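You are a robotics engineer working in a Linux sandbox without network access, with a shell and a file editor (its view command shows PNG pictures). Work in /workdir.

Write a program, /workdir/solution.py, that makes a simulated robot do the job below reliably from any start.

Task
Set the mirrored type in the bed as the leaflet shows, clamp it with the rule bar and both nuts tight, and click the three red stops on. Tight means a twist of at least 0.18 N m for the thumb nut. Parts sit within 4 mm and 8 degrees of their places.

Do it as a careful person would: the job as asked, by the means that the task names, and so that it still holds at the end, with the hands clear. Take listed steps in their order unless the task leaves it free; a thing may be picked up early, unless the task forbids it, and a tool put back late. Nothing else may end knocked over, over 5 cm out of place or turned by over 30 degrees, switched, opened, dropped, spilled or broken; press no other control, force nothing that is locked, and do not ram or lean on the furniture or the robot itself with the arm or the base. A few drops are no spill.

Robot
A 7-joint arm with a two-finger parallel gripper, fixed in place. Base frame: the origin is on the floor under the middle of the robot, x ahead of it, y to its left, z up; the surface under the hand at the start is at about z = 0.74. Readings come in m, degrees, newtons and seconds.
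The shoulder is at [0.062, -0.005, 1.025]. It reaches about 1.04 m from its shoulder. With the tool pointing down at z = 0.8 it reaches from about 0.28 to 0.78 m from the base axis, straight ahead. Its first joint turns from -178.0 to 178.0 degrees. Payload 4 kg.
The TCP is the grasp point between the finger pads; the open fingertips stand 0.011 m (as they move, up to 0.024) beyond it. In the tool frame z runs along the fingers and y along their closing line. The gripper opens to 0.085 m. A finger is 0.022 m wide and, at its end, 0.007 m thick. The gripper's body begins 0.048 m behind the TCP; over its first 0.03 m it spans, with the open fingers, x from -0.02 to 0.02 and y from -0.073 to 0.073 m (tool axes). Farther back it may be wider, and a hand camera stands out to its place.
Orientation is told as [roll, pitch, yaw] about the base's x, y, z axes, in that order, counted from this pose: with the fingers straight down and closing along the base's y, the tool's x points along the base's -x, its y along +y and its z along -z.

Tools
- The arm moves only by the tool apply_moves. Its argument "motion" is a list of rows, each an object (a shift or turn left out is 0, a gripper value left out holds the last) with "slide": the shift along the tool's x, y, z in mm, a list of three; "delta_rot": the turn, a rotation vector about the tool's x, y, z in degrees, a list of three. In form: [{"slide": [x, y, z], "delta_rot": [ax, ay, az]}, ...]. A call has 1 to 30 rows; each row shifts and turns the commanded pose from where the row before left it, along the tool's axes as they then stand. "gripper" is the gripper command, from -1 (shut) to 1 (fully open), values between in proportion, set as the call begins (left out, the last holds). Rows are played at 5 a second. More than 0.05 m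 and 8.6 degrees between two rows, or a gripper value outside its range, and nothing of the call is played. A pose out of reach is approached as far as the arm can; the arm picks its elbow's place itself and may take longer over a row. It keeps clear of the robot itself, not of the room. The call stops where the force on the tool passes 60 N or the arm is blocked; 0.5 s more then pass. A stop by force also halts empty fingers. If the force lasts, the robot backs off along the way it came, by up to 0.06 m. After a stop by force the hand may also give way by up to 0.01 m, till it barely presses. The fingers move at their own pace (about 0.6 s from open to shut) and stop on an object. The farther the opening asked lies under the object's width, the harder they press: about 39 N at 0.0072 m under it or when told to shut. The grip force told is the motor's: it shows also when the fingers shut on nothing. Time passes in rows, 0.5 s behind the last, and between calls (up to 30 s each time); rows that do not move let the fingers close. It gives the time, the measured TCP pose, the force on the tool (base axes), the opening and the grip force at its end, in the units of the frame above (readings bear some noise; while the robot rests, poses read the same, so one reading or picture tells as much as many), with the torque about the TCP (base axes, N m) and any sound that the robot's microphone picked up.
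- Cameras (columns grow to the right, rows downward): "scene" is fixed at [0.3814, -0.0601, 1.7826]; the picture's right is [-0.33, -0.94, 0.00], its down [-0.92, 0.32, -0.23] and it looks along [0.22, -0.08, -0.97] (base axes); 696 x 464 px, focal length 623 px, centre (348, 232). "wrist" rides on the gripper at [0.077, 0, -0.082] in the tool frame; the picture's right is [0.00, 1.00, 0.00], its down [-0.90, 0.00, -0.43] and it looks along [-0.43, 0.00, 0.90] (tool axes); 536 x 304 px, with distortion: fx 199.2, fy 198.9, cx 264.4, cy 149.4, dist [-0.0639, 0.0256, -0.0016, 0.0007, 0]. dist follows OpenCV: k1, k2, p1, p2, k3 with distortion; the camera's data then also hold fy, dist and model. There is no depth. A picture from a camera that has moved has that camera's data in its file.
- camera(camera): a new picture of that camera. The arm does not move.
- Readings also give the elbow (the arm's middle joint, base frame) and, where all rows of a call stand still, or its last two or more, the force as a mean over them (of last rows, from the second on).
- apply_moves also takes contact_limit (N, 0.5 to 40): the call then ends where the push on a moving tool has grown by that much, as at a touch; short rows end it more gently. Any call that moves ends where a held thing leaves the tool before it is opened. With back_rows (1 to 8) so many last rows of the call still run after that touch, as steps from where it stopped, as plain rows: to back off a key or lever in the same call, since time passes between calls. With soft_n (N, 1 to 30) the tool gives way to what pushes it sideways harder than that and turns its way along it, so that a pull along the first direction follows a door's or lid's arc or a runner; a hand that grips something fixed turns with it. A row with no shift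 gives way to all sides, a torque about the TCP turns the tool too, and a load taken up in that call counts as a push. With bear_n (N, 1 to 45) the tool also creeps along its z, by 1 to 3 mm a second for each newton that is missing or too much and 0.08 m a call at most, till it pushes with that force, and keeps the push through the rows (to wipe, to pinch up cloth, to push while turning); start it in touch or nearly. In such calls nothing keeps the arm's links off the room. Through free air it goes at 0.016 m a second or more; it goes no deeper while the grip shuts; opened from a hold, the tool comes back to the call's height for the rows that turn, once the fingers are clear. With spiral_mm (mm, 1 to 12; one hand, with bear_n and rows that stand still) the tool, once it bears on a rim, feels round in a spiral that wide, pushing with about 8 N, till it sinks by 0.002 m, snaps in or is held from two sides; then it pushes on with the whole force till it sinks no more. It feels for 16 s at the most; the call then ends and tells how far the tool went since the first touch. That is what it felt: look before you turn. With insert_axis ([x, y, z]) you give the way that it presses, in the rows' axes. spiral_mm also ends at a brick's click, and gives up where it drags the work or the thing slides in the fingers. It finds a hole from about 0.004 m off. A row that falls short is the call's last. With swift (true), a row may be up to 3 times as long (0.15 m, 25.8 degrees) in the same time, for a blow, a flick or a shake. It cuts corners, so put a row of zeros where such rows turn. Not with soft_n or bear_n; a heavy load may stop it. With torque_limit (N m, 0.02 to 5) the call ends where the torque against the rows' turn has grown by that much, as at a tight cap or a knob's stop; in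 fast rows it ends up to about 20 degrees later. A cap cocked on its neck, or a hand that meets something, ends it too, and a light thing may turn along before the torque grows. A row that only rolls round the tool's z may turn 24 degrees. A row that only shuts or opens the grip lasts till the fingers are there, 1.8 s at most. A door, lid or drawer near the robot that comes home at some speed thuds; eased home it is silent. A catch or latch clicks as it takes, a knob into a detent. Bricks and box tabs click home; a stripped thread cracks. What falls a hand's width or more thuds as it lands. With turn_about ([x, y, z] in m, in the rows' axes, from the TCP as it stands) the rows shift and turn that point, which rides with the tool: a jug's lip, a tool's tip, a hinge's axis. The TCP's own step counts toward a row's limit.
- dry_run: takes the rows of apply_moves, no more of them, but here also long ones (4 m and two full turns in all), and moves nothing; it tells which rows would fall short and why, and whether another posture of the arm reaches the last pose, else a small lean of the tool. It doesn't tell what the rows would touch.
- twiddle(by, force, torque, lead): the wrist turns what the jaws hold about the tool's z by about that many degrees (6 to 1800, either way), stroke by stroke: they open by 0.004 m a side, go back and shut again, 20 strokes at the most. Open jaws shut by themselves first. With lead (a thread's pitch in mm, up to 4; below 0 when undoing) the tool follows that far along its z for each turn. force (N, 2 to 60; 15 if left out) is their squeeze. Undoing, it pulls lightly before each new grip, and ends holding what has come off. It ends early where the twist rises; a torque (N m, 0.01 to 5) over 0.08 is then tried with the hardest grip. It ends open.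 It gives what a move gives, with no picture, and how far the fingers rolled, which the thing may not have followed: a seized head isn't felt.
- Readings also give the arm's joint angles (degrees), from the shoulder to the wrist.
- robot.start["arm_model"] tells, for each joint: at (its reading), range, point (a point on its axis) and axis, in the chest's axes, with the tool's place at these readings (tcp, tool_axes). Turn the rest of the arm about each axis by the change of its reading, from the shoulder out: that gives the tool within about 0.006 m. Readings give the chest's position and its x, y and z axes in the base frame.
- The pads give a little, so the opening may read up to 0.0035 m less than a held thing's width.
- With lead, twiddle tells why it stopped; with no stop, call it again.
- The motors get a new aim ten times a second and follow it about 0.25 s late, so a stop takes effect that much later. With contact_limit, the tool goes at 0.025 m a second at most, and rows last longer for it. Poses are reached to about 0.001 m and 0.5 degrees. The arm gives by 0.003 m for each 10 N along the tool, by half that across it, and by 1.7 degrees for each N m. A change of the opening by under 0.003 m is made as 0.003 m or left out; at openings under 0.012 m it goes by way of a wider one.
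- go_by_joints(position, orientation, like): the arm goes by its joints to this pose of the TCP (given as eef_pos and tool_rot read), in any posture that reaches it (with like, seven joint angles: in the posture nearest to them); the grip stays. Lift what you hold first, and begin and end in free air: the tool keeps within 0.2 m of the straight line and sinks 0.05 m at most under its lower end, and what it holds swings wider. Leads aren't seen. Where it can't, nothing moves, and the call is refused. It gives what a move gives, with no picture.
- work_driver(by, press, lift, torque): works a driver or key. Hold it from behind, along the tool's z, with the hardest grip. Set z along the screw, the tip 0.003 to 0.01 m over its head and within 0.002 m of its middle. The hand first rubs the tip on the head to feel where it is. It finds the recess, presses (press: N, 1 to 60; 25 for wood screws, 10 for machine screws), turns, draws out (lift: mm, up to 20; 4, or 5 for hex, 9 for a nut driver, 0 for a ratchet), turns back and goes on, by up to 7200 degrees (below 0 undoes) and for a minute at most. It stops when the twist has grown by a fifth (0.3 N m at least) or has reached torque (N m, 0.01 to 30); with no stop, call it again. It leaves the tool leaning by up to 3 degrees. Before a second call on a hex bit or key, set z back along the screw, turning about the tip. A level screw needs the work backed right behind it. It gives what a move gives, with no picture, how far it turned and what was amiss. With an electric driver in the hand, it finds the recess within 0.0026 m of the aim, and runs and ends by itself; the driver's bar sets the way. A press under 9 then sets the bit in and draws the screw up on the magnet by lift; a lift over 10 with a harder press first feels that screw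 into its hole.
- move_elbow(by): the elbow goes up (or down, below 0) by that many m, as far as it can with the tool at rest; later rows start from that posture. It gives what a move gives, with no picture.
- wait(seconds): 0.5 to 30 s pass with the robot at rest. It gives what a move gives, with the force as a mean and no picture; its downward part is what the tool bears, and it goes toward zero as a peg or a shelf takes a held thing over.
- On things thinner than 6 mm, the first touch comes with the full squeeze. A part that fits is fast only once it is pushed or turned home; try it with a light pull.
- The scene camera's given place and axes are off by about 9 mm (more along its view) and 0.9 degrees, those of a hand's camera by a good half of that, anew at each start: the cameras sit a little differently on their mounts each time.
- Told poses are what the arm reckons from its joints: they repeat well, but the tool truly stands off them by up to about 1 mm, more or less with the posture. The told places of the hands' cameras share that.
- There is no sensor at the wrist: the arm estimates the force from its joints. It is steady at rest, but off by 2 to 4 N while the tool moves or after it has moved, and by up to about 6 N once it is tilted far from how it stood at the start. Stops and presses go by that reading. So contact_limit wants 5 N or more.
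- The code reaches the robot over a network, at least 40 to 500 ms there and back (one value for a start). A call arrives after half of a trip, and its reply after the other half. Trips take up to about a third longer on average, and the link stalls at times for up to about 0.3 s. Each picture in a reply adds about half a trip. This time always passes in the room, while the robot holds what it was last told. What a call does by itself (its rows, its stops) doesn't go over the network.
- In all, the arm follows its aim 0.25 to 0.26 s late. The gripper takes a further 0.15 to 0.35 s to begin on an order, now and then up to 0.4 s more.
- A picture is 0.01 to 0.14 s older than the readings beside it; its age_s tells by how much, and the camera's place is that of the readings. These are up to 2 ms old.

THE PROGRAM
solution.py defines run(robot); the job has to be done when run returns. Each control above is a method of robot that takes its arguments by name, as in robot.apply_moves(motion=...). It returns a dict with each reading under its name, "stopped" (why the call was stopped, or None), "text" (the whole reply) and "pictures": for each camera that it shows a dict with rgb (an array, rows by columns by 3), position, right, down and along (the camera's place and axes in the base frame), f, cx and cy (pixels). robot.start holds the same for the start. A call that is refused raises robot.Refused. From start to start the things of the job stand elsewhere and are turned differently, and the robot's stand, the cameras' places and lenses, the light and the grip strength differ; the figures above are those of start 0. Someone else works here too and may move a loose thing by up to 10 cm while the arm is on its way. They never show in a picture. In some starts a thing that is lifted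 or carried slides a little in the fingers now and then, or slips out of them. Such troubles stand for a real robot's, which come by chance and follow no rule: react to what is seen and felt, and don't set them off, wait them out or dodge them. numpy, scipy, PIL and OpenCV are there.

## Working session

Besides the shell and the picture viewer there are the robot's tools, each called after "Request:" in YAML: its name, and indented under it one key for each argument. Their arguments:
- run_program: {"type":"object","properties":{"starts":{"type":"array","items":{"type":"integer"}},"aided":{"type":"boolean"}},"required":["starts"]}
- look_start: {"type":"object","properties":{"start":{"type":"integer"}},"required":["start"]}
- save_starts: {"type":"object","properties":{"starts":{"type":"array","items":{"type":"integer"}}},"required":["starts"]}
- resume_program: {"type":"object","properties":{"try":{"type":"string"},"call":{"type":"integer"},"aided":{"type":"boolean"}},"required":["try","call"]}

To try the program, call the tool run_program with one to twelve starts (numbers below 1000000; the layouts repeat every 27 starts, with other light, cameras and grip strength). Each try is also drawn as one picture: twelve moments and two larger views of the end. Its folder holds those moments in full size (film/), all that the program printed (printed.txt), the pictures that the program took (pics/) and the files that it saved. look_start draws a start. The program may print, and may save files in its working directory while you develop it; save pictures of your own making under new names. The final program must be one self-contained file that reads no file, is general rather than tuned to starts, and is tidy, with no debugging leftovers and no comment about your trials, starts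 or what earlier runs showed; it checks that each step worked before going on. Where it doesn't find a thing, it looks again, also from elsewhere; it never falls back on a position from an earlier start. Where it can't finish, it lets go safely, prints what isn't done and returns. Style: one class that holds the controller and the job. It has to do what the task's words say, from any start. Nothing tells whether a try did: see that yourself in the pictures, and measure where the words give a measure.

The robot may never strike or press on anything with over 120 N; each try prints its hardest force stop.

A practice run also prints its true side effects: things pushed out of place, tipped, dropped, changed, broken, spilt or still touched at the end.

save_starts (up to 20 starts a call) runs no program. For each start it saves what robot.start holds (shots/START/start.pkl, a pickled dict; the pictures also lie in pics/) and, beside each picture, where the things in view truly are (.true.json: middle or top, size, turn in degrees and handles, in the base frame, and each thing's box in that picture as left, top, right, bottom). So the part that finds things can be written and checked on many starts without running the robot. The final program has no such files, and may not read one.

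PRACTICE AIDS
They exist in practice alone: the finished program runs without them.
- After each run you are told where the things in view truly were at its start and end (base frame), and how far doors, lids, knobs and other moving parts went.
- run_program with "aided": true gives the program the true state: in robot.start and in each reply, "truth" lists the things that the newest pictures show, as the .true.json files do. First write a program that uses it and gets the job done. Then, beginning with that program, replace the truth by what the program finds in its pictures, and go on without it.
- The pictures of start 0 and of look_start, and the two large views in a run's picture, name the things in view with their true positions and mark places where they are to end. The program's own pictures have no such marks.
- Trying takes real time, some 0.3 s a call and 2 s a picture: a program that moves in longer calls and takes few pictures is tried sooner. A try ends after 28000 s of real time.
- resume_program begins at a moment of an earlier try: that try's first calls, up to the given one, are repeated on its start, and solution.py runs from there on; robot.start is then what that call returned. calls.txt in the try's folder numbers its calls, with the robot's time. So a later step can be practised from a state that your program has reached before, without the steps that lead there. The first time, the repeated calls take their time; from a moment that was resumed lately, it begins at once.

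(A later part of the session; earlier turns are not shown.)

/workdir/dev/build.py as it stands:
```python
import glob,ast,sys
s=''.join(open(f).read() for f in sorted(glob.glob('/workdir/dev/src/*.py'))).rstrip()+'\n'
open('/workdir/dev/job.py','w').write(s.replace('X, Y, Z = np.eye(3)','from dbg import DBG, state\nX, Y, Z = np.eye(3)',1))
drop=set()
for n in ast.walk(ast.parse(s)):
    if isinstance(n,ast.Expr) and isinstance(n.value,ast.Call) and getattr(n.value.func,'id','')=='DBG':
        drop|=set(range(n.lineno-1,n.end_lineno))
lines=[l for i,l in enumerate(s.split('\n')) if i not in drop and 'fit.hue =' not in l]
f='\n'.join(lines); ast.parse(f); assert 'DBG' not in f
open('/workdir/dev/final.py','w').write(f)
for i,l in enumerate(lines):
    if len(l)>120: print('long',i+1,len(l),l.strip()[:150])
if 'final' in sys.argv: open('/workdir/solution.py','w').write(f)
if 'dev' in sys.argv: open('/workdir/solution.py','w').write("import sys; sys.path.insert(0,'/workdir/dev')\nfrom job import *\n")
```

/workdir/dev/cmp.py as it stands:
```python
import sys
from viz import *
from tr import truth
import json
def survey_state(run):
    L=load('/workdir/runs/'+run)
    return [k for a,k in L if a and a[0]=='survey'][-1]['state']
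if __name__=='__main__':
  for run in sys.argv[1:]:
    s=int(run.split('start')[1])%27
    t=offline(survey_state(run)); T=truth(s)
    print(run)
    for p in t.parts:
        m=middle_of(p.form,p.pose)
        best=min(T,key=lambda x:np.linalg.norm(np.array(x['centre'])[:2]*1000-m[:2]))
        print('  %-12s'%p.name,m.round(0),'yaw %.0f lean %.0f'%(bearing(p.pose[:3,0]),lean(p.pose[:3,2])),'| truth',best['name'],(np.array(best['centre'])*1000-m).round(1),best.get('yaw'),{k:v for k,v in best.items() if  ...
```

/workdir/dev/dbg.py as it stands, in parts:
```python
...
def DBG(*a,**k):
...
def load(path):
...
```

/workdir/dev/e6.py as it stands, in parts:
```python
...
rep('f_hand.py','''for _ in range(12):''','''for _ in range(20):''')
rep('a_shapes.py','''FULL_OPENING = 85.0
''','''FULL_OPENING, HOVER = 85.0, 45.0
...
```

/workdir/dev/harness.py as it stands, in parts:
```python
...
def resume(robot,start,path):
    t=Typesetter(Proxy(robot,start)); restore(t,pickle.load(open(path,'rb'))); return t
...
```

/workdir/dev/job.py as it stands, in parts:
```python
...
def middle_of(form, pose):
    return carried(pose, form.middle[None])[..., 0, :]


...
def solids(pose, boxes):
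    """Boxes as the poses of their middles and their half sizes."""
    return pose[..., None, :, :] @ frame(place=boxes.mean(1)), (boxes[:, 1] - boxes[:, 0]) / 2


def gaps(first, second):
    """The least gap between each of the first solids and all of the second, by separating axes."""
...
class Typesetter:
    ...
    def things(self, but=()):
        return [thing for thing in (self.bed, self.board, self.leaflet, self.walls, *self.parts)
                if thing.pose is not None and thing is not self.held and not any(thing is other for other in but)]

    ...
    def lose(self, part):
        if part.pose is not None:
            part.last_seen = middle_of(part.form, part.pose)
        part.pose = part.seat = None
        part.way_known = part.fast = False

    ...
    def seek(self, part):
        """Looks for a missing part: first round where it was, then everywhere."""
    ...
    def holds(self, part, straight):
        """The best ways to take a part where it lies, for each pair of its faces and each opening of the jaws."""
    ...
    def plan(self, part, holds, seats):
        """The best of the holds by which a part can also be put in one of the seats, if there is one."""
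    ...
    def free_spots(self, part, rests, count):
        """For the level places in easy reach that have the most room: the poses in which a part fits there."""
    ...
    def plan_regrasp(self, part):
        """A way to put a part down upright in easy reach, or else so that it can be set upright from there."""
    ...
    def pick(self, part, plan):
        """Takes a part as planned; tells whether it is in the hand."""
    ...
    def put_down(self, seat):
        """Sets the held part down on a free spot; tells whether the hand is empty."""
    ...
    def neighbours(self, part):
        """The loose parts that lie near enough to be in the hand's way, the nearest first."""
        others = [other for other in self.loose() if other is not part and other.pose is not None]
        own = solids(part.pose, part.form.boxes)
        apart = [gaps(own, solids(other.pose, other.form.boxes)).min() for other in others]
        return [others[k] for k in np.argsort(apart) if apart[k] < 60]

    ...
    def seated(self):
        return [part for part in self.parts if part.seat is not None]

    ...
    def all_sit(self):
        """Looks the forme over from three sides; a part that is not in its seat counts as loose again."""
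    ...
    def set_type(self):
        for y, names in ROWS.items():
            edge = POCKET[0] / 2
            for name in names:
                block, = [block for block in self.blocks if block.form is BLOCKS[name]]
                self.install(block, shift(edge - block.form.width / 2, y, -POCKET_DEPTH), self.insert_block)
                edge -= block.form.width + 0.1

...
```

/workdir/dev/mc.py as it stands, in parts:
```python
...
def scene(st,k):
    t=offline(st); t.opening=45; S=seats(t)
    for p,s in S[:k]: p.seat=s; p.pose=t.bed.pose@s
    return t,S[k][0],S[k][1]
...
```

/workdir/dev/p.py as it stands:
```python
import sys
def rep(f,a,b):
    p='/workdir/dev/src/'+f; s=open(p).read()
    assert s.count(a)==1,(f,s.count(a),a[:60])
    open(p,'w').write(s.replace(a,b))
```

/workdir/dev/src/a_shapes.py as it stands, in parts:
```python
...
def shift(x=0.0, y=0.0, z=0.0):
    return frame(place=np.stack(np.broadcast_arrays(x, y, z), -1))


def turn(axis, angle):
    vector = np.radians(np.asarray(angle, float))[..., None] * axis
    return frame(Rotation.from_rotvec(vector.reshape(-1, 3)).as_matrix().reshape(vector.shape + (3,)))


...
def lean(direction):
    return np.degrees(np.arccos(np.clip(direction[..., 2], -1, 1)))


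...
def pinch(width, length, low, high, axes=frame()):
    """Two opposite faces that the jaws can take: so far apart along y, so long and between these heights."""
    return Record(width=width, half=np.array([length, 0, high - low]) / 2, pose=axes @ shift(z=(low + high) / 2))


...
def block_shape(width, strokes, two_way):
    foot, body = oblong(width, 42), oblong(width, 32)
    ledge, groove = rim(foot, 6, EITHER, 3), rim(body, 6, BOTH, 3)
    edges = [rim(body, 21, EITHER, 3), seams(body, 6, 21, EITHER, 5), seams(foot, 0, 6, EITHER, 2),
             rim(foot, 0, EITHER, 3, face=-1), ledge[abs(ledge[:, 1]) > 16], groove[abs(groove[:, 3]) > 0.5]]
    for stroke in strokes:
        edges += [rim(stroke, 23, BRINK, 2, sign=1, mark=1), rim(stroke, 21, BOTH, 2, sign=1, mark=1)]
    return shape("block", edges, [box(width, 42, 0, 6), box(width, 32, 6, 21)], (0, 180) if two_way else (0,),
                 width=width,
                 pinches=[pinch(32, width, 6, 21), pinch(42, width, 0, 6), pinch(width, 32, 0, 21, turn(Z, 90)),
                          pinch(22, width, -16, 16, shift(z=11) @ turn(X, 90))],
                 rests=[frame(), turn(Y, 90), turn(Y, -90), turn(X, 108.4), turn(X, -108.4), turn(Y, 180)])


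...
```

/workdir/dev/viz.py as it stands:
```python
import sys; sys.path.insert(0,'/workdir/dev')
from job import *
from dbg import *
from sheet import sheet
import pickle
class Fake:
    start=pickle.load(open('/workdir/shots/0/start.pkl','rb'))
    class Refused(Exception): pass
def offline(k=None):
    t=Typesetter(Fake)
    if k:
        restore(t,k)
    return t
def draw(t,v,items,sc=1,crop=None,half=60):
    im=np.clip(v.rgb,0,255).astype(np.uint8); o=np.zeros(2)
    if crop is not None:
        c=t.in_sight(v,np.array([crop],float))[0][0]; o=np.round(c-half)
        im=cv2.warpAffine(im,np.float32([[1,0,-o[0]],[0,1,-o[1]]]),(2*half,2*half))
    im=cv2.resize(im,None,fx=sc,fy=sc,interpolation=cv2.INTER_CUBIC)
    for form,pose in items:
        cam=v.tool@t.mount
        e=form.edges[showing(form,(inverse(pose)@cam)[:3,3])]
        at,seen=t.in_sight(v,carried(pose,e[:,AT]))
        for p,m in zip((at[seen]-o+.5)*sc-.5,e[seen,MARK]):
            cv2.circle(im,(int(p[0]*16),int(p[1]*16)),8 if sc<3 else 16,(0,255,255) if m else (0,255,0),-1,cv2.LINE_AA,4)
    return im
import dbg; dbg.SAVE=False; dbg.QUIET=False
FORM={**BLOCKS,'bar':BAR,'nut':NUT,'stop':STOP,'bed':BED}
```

View /workdir/dev/a.png

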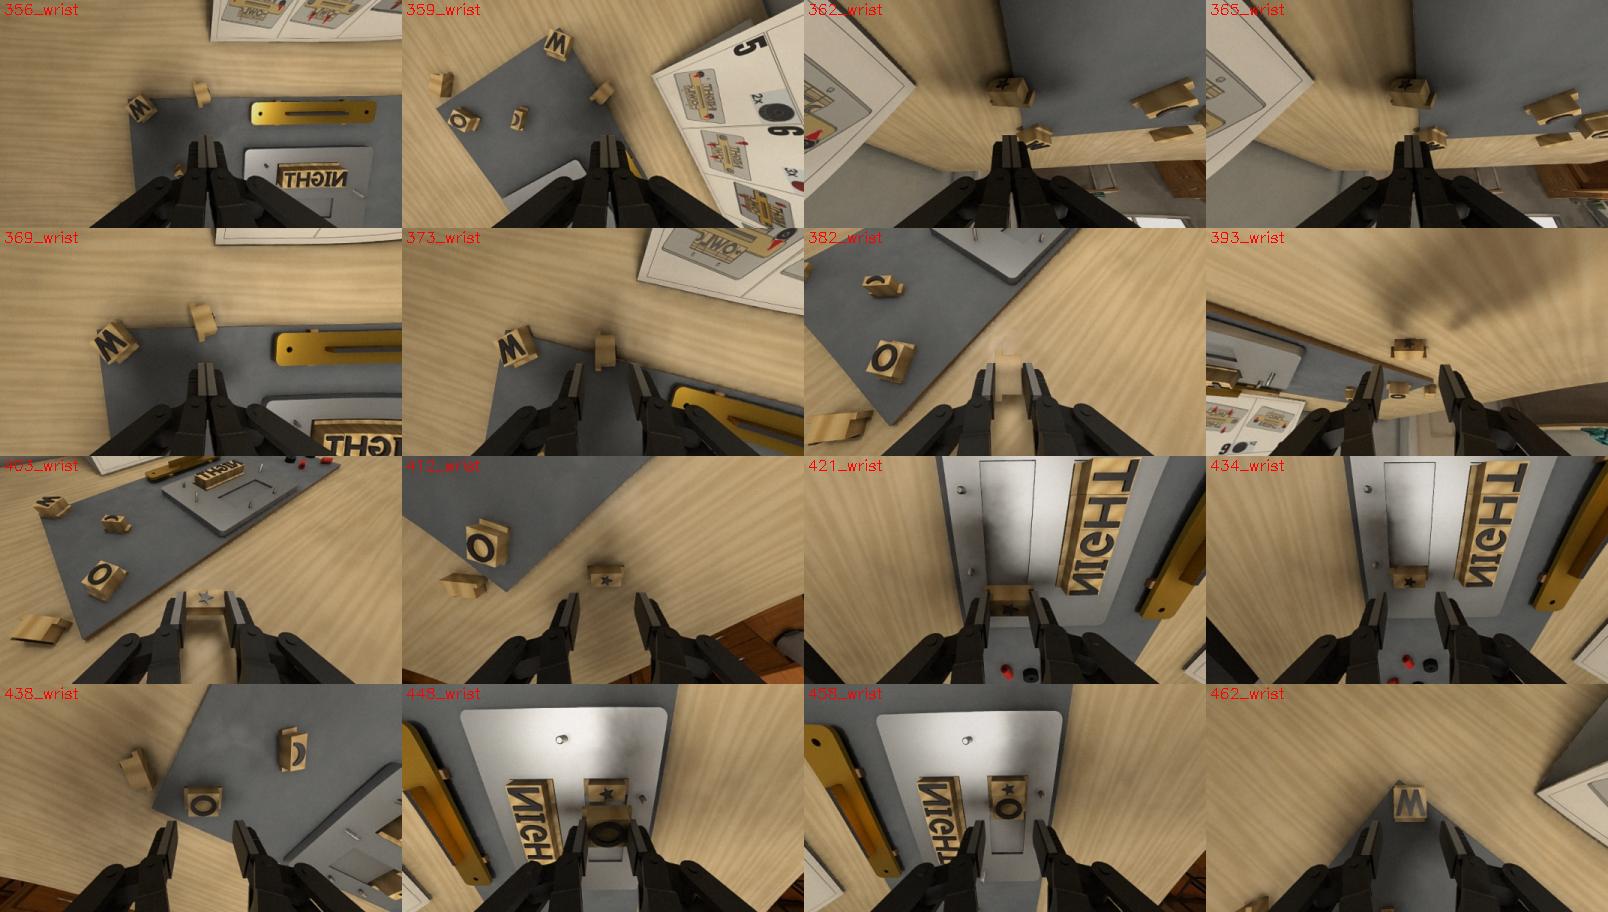

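```bash
cd /workdir/dev; python - <<'E'
from p import rep
rep('a_shapes.py','pinch(22, width, -16, 16, shift(z=11) @ turn(X, 90))','pinch(23, width, -16, 16, shift(z=11.5) @ turn(X, 90))')
E
python build.py
cat > /workdir/solution.py <<'E'
import sys; sys.path.insert(0,'/workdir/dev')
from harness import *
def run(robot):
    t=resume(robot,0,'/workdir/dev/s238.pkl'); t.untouched=False; t.survey=lambda:None
    t.lose(t.parts[5])
    for k,r in ((5,5),(6,5),(7,3),(8,4),(9,3)):
        p=t.parts[k]; t.failed_poses=[]
        for _ in range(5):
            t.seek(p); H=t.holds(p,False); done=False
            for rests in ([p.form.rests[r]],p.form.rests[1:3]):
                pl=next(filter(None,(t.plan(p,H,s) for s in t.free_spots(p,rests,3))),None)
                if pl:
                    DBG('EXP',p.name,pl.width,lean(pl.seat[:3,2]))
                    done=t.pick(p,pl) and t.put_down(pl.seat) and len(rests)==1
                    break
            if done or not pl: break
        DBG('EXP laid',p.name,done)
        # go straight on from the pose as put down
        f=t.plan_regrasp(p)
        if f and t.pick(p,f): t.put_down(f.seat)
        DBG('EXP onward',p.name,f and (f.width,lean(f.seat[:3,2])),p.pose is not None)
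    t.set_type()
    t.all_sit()
    print([p.name for p in t.seated()])
E
```

```text
(no output)
```

Request:
resume_program:
  try: "037_start238"
  call: 312

```text
start 238: the program ran to its end; ended at 1244 s after 474 calls; force stops 0; side effects: none; picture: runs/039_start238/film.png
truly, at the start (base frame, m): type bed middle [0.553, 0.225, 0.764], turned -90.0 degrees; letter n block middle [0.574, 0.564, 0.757], turned 124.0 degrees; letter i block middle [0.452, 0.44, 0.759], turned 91.0 degrees; letter g block middle [0.614, 0.074, 0.761], turned 101.0 degrees; letter h block middle [0.65, 0.417, 0.761], turned -143.0 degrees; letter t block middle [0.431, 0.381, 0.751], turned -9.0 degrees; star block middle [0.786, 0.445, 0.752], turned 57.0 degrees; letter o block middle [0.502, 0.498, 0.761], turned -151.0 degrees; letter w block middle [0.713, 0.517, 0.761], turned 129.0 degrees; letter l block middle [0.495, 0.574, 0.749], turned -36.0 degrees; moon block middle [0.59, 0.449, 0.761], turned -48.0 degrees; brass rule bar middle [0.701, 0.225, 0.766], turned -90.0 degrees; thumb nut middle [0.556, -0.01, 0.754], turned -94.0 degrees; thumb nut middle [0.537, -0.085, 0.754], turned 157.0 degrees; lay stop middle [0.668, -0.019, 0.756], turned -119.0 degrees; lay stop middle [0.488, -0.065, 0.756], turned 133.0 degrees
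truly, at the end (base frame, m): type bed middle [0.553, 0.225, 0.764], turned -90.0 degrees; letter n block middle [0.589, 0.182, 0.769], turned 90.0 degrees; letter i block middle [0.589, 0.201, 0.769], turned 90.0 degrees; letter g block middle [0.589, 0.22, 0.769], turned -90.0 degrees; letter h block middle [0.589, 0.244, 0.769], turned -90.0 degrees; letter t block middle [0.589, 0.268, 0.769], turned -90.0 degrees; star block middle [0.517, 0.177, 0.769], turned -90.0 degrees; letter o block middle [0.517, 0.198, 0.769], turned 90.0 degrees; letter w block middle [0.517, 0.229, 0.769], turned -90.0 degrees; letter l block middle [0.517, 0.255, 0.769], turned -90.0 degrees; moon block middle [0.517, 0.272, 0.769], turned -90.0 degrees; brass rule bar middle [0.701, 0.225, 0.766], turned -90.0 degrees; thumb nut middle [0.556, -0.01, 0.754], turned -94.0 degrees; thumb nut middle [0.537, -0.085, 0.754], turned 157.0 degrees; lay stop middle [0.488, -0.065, 0.756], turned 132.0 degrees; lay stop middle [0.517, 0.004, 0.756], turned -158.0 degrees
['N', 'I', 'G', 'H', 'T', 'star', 'O', 'W', 'L', 'moon']
```

```bash
cd /workdir; grep -v "^bed\|^lowered\|^closed up\|^sits" runs/039_start238/dbg.txt | sed 's/np.float64//g' | cut -c1-135 | head -130
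```

```text
seek star [735.99 415.21 740.85]
doubt star [734.6 415.  755.1] y6 t94 p7.1 s0.73 m0.59 n197 h[0.21 0.64] | star [734.6 415.  755.1] y6 t94 p7.1 s0.73 m0.59 n197 h[0.21
peak [733. 426. 757.] star [734.9 414.4 756. ] y1 t96 p8.8 s0.74 m0.74 n308 h[0.2  0.62] | star [734.9 414.4 756. ] y0 t96 p8.8 s0.73 m
EXP star 23 89.99999999999999
hover star [-0.27  0.34 -0.61  0.13 -0.84  1.31] 0 star [734.3 414.9 755.8] y-3 t97 p4.4 s0.73 m0.00 n65
closed [-0.13  0.03 -0.86  0.17 -0.02 -0.29] 23.4 23
held [-0.22  0.13  0.1   0.52  0.07  0.18] star [398.9 436.2 779.1] y114 t90 p3.7 s0.67 m0.00 n57
put -0.0 [-1.2  0.3  1.6]
EXP star 42 179.99999914622634
hover star [-0.09 -0.2   0.07  0.72  0.59  0.39] 0 star [399.4 434.9 748.8] y74 t89 p3.9 s0.66 m0.00 n68
closed [ 0.27 -0.09 -1.19  0.32  0.05  0.17] 42.0 42
held [-1.16 -0.05  1.3  -0.35  5.98  0.71] star [399.2 435.7 779.9] y139 t174 p4.2 s0.70 m0.00 n68
put -0.0 [-0.1  0.5  2.1]
EXP laid star True
hover star [-0.91 -0.1  -1.29 -0.3  -0.29 -0.02] 0 star [400.3 435.2 752.6] y140 t180 p4.4 s0.72 m0.00 n68
closed [-0.45 -0.07 -0.72  0.05 -0.3   0.09] 42.0 42
held [ 0.25 -0.53 -2.22  0.1  -0.45 -0.03] star [398.2 437.1 779. ] y-58 t91 p4.0 s0.69 m0.00 n62
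put -0.9 [-0.1  0.5  2.6]
EXP onward star (42, (89.99999999999999)) True
EXP O 32 89.99999999999999
hover O [-0.2   0.41 -0.32  0.44 -0.18 -0.34] 4.0 O [501.8 498.  760.4] y29 t0 p7.5 s0.82 m0.90 n154
closed [ 0.56  0.01 -0.28 -0.28  0.11 -0.22] 31.8 32
held [ 0.38 -0.21 -0.08 -0.89 -0.1   0.72] O [504.7 420.4 793.4] y52 t90 p5.2 s0.67 m0.55 n132
put -0.5 [0.  0.4 3.4]
EXP O 42 180.0
hover O [-0.46  0.63 -0.63  0.76  0.67  0.07] 0 O [504.4 420.9 763. ] y-34 t89 p4.4 s0.74 m0.00 n61
closed [-0.08 -0.07 -0.6   0.    0.1  -0.17] 42.0 42
held [-0.21 -0.01  0.18  0.07 -0.67 -0.07] O [503.2 420.2 790.8] y-40 t179 p5.2 s0.78 m0.00 n75
put 0.8 [-0.4 -1.5  3.8]
EXP laid O True
hover O [ 0.95  0.18 -2.13  0.   -0.08 -0.23] 0 O [505.  420.3 762.5] y-40 t180 p5.7 s0.83 m0.00 n75
closed [-0.37  0.05  0.26 -0.1  -0.3   0.17] 42.0 42
held [-0.65 -0.12 -1.83  0.41  0.34  0.58] O [503.5 422.1 793. ] y-141 t90 p4.9 s0.75 m0.00 n75
put -0.7 [-0.4 -0.9  2.4]
EXP onward O (42, (89.99999999999999)) True
EXP laid W False
hover W [ 0.59  0.27 -0.52  0.15 -0.23  0.39] 2.8 W [712.  517.1 760.5] y129 t0 p6.8 s0.75 m0.70 n164
closed [ 0.32  0.19 -0.74  0.16  0.03 -0.28] 33.9 34.0
held [ 1.26  0.03 -0.14  0.05 -3.17 -1.13] W [ 639.5 -164.8  781.5] y-22 t3 p4.5 s0.56 m0.48 n180
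put 1.0 [-2.2 -0.5  4.5]
EXP onward W (34.0, (8.537736462515939e-07)) True
EXP L 23 89.99999999999999
hover L [-0.76  1.2   0.68  0.31  0.8  -0.03] 0 L [495.  573.5 750.4] y-19 t91 p4.2 s0.66 m0.00 n81
closed [-0.1  -0.64  0.2  -0.08  0.15  0.01] 23.1 23
held [ 1.92  0.2   0.06 -0.5   1.23 -3.19] L [398.6 569.4 777.8] y106 t91 p4.1 s0.66 m0.00 n79
put 0.0 [-1.7 -2.1  2.7]
EXP L 23 108.40000000000002
hover L [-0.8  -1.06  0.04  0.13  1.37  0.31] 0 L [398.6 572.  750.9] y27 t91 p6.1 s0.73 m0.86 n137
closed [-0.27  0.75 -0.21 -0.28 -0.05  0.25] 23.4 23
held [-0.33  0.29  0.47  0.96 -2.39  1.52] L [397.9 571.2 788.7] y2 t107 p3.8 s0.63 m0.00 n77
put -0.5 [0.3 0.5 2.2]
EXP laid L True
hover L [ 0.    0.01 -0.28 -0.21  0.12  0.  ] 0 L [400.1 570.5 759.4] y-0 t109 p3.8 s0.64 m0.00 n69
closed [-0.08 -0.05 -0.16  0.45 -0.35  0.34] 23.1 23
held [ 1.75  0.81 -0.13 -0.37  0.52 -1.77] L [399.6 570.7 778.5] y162 t90 p3.5 s0.61 m0.00 n69
put -0.2 [ 0.4 -0.9  4.2]
EXP onward L (23, (89.99999999999999)) True
EXP moon 32 89.99999999999999
hover moon [-0.12 -0.16 -0.27 -0.66 -0.16  0.37] 4.4 moon [589.7 449.5 760.5] y-49 t0 p5.8 s0.77 m0.81 n103
closed [ 0.4  -0.66  1.07  0.18  0.12  0.09] 31.8 32
held [ 0.11 -0.17  0.21 -0.27  0.24  2.34] moon [623.9 465.8 786.8] y-105 t90 p2.8 s0.52 m0.29 n75
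put -0.1 [-1.  -0.3  2.8]
EXP moon 23 108.4
hover moon [ 0.02  0.48 -0.97 -0.64 -0.26 -0.02] 0 moon [625.2 465.  756.8] y156 t90 p5.1 s0.78 m0.00 n72
closed [-0.21  0.19  0.15 -0.3   0.4  -0.35] 23.1 23
held [-0.8   0.04 -0.25  0.17  0.85  0.94] moon [623.7 465.9 799. ] y-40 t109 p4.3 s0.72 m0.00 n64
put -0.3 [ 0.1 -1.   4. ]
EXP laid moon True
elbow [  73.   79.   26.   42.   36.   72. -132.] [ -40.  -51.  -48.  360.    7.  -81. -200.]
hover moon [ 0.99  0.16  0.02  1.09  0.34 -0.04] 0 moon [625.2 464.6 768.3] y-40 t109 p5.4 s0.75 m0.65 n93
closed [-0.16 -0.51 -0.68  0.1   0.   -0.  ] 14.0 13.9
elbow [  54.   54.   33.  100. -126.   36.  -59.] [124. -44.  63. 361. -30. -12.  73.]
held [ 0.35  0.22 -0.27 -0.25 -0.84 -0.33] moon [624.6 464.7 789.9] y60 t1 p5.4 s0.77 m0.76 n89
put -0.8 [-1.5  0.8  2.2]
EXP onward moon (13.9, (0.0)) True
regrasp star ((3.4), 32, (30.0), array([399., 466., 741.]), (0.0))
hover star [-0.02  0.01  0.06 -0.29 -0.55  0.32] 0 star [398.5 434.8 748.7] y-70 t91 p5.6 s0.77 m0.59 n99
closed [-0.09 -0.63  0.15 -0.25  0.1  -0.09] 31.8 32
held [ 0.01 -0.25 -1.52 -0.53 -0.35  0.76] star [399.6 466.2 780. ] y161 t1 p4.3 s0.68 m0.67 n78
put -0.4 [-0.2 -0.5  1.6]
hover star [ 0.48 -0.05  0.11 -0.08  0.   -0.16] 3.6 star [398.8 465.5 751.5] y160 t0 p5.3 s0.74 m0.72 n99
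closed [-0.24  0.65  0.62  0.3   0.2   0.4 ] 31.8 32
held [ 0.59 -0.04 -0.54  0.04  0.53 -0.03] star [517.9 177.8 796. ] y-90 t0 p5.1 s0.75 m0.62 n81
DONE star 996.5
regrasp O ((3.0), 32, (30.0), array([414., 436., 741.]), (0.0))
hover O [-0.16 -0.02  0.52 -0.3  -0.85  0.2 ] 0 O [503.5 420.1 763. ] y-53 t91 p7.1 s0.81 m0.81 n142
closed [ 0.52 -0.09  0.08  0.1  -0.2   0.  ] 31.8 32
held [ 0.48 -0.11 -0.1   0.32 -0.34 -0.36] O [414.1 436.9 781.2] y139 t0 p5.7 s0.73 m0.71 n120
put -1.0 [-1.2 -0.7  2.7]
hover O [-0.96 -0.21  0.09 -0.1   0.07  0.18] 2.6 O [414.5 434.8 751.4] y140 t0 p5.8 s0.69 m0.91 n155
closed [ 0.63 -0.25 -0.18  0.1   0.3  -0.  ] 31.8 32
held [-0.54  0.16  0.02 -0.09  0.06 -0.02] O [517.1 198.5 795.5] y90 t1 p6.1 s0.76 m0.73 n121
DONE O 1063.4
hover W [-0.35 -0.23  0.42  0.59 -0.44  1.5 ] 3.1 W [ 639.3 -164.3  751.8] y-19 t1 p6.7 s0.71 m0.73 n194
closed [ 0.49  0.36  0.32  0.2  -0.1  -0.1 ] 32.5 32
held [-0.46  0.19  0.12 -0.01  0.23  0.13] W [517.1 229.2 794.3] y-90 t0 p5.2 s0.63 m0.54 n166
DONE W 1099.2
regrasp L ((3.6), 32, (30.0), array([399., 466., 741.]), (0.0))
hover L [-0.08  0.65 -0.38  0.23  1.7  -0.03] 0 L [399.8 571.3 750.1] y81 t92 p6.4 s0.79 m0.75 n123
closed [ 0.39 -0.58 -0.18 -0.15 -0.2  -0.26] 31.8 32
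held [ 0.35  0.   -0.99 -0.76  0.68 -0.24] L [399.4 465.3 779.3] y-20 t1 p5.1 s0.73 m0.69 n90
put -0.8 [ 1.  -0.2  2.3]
hover L [ 0.16 -0.58  0.16  0.37  0.59  1.  ] 3.5 L [398.4 465.1 751.5] y-19 t1 p5.8 s0.73 m0.87 n123
closed [ 0.28  0.64  0.22  0.1  -0.2   0.1 ] 31.8 32
held [ 0.24 -0.14  0.14 -0.01  0.67  0.08] L [517.1 255.5 794.6] y-90 t1 p4.2 s0.64 m0.60 n89
DONE L 1162.6
regrasp moon ((0.9), 32, (15.0), array([504., 451., 750.]), (0.0))
hover moon [-1.25 -1.31 -0.48  0.19 -0.95 -0.29] 3.4 moon [624.4 463.7 759.9] y60 t1 p5.4 s0.76 m0.81 n90
closed [-0.04  0.4  -0.16  0.03 -0.   -0.1 ] 31.8 32
held [-0.88  0.14 -0.89  0.05 -0.95  0.52] moon [503.7 451.8 789.8] y-40 t1 p4.8 s0.74 m0.78 n77
put -0.8 [ 0.1 -0.2  2.8]
hover moon [ 0.62  0.09 -0.01 -0.    0.4  -0.15] 4.0 moon [505.2 449.5 760.3] y-40 t0 p5.7 s0.76 m0.82 n103
closed [ 0.23 -0.23  0.01 -0.    0.1   0.2 ] 31.8 32
held [ 0.45 -0.02 -0.01  0.01  0.1  -0.01] moon [516.9 271.4 796.8] y-90 t0 p4.7 s0.71 m0.75 n82
DONE moon 1223.4
```

```bash
cd /workdir/dev; python build.py final; python lint.py; export OMP_NUM_THREADS=1 OPENBLAS_NUM_THREADS=1
(python mc.py make 400 3; python mc.py run mc3.pkl > mc3.txt) & (python mc.py make 400 4; python mc.py run mc4.pkl > mc4.txt); wait; grep -i "bad" mc3.txt mc4.txt
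```

```text
unused fn run
unused method __init__
unused field None
1653 lines
Still running in the background as job /tmp/bash_jobs.1000/042fc8448962 (pid 10697).
```

```bash
cd /workdir/dev; cat /tmp/bash_jobs.1000/042fc8448962/stdout; grep -c shove mc3.txt mc4.txt; grep shove mc3.txt mc4.txt | cut -c1-170
```

```text
unused fn run
unused method __init__
unused field None
1653 lines
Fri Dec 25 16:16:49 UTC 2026
mc3.txt:73 BAD rule bar r592 z48 up [-0.    0.59 -0.81] bed [-11. -29.] ['NO PLAN'] 10.9s
mc3.txt:256 BAD I r770 z15 up [-1. -0. -0.] bed [233. 203.] ['NO PLAN'] 1.4s
mc3.txt:334 BAD first stop r558 z35 up [ 0.61 -0.79  0.  ] bed [58.  5.] ['NO PLAN'] 2.8s
mc3.txt:bad 3 of 400
mc4.txt:bad 0 of 400
mc3.txt:1
mc4.txt:1
mc3.txt:389 ok  first nut r640 z26 up [-0.  0. -1.] bed [79. 36.] ['shove', 'w25 c3.6>90', 'w25 c3.8>0'] 29.5s
mc4.txt:139 ok  first nut r542 z14 up [ 0.  0. -1.] bed [175. -12.] ['shove', 'w25 c4.1>90', 'w25 c4.6>0'] 27.9s
```

```bash
cd /workdir/dev; cat > y3.py <<'E'
from mc import *
cases=pickle.load(open('mc3.pkl','rb'))
for i in (256,334):
    st,k,P=cases[i]; t,p,seat=scene(st,k); p.pose=P
    print(i,p.name,middle_of(p.form,P),P[:3,:3].round(2).tolist())
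    own=solids(P,p.form.boxes)
    print([(getattr(o,'name',o.form.kind),round(gaps(own,solids(o.pose,o.form.boxes)).min())) for o in t.things(but=[p]) if gaps(own,solids(o.pose,o.form.boxes)).min()<90])
    print([(h.width,len(h.costs)) for h in t.holds(p,False)],[o.name for o in t.neighbours(p)])
E
python y3.py
```

```text
256 I [683.34 354.86 755.32] [[-0.0, 0.83, 0.56], [0.0, 0.56, -0.83], [-1.0, -0.0, -0.0]]
[('board', 0), ('H', 84), ('T', 5), ('W', 90), ('L', 7)]
[] ['T', 'L']
334 first stop [557.33  17.09 774.52] [[-0.73, -0.56, 0.41], [-0.32, -0.25, -0.91], [0.61, -0.79, 0.0]]
[('bed', 4), ('board', 16), ('N', 5), ('I', 15), ('G', 27), ('H', 51), ('T', 76), ('star', 12), ('O', 14), ('W', 39), ('L', 70), ('moon', 87), ('rule bar', -3), ('first nut', 9)]
[] []
```

```bash
cd /workdir/dev; python build.py final; cmp final.py ../solution.py && cp final.py final_040.py; diff final_036.py final_040.py
```

```text
183c183,184
<                  pinches=[pinch(32, width, 6, 21), pinch(42, width, 0, 6), pinch(width, 32, 0, 21, turn(Z, 90))],
---
>                  pinches=[pinch(32, width, 6, 21), pinch(42, width, 0, 6), pinch(width, 32, 0, 21, turn(Z, 90)),
>                           pinch(23, width, -16, 16, shift(z=11.5) @ turn(X, 90))],
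1145c1146,1147
<         for seats in self.free_spots(part, part.form.rests[1:3], 3):
---
>         on_its_side, otherwise = (self.free_spots(part, part.form.rests[some], 3) for some in np.s_[1:3, 3:])
>         for seats in itertools.chain(on_its_side, otherwise):
1322a1325,1331
>     def neighbours(self, part):
>         """The loose parts that lie near enough to be in the hand's way, the nearest first."""
>         others = [other for other in self.loose() if other is not part and other.pose is not None]
>         own = solids(part.pose, part.form.boxes)
>         apart = [gaps(own, solids(other.pose, other.form.boxes)).min() for other in others]
>         return [others[k] for k in np.argsort(apart) if apart[k] < 60]
> 
1324c1333
<         """Pushes a part that the jaws can't get at into the open, or else moves its nearest neighbour away."""
---
>         """Pushes a part that the jaws can't get at into the open, or else moves a neighbour away."""
1326d1334
<         others = [other for other in self.loose() if other is not part and other.pose is not None]
1335,1339c1343,1349
<         elif others:
<             other = min(others, key=lambda other: self.clearance(part.pose[None], part.form.boxes, [other]).min())
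<             plan = self.plan_regrasp(other)
<             if plan and self.pick(other, plan) and not self.put_down(plan.seat):
<                 self.set_aside()
---
>         else:
>             for other in self.neighbours(part):
>                 plan = self.plan_regrasp(other)
>                 if plan:
>                     if self.pick(other, plan) and not self.put_down(plan.seat):
>                         self.set_aside()
>                     break
```

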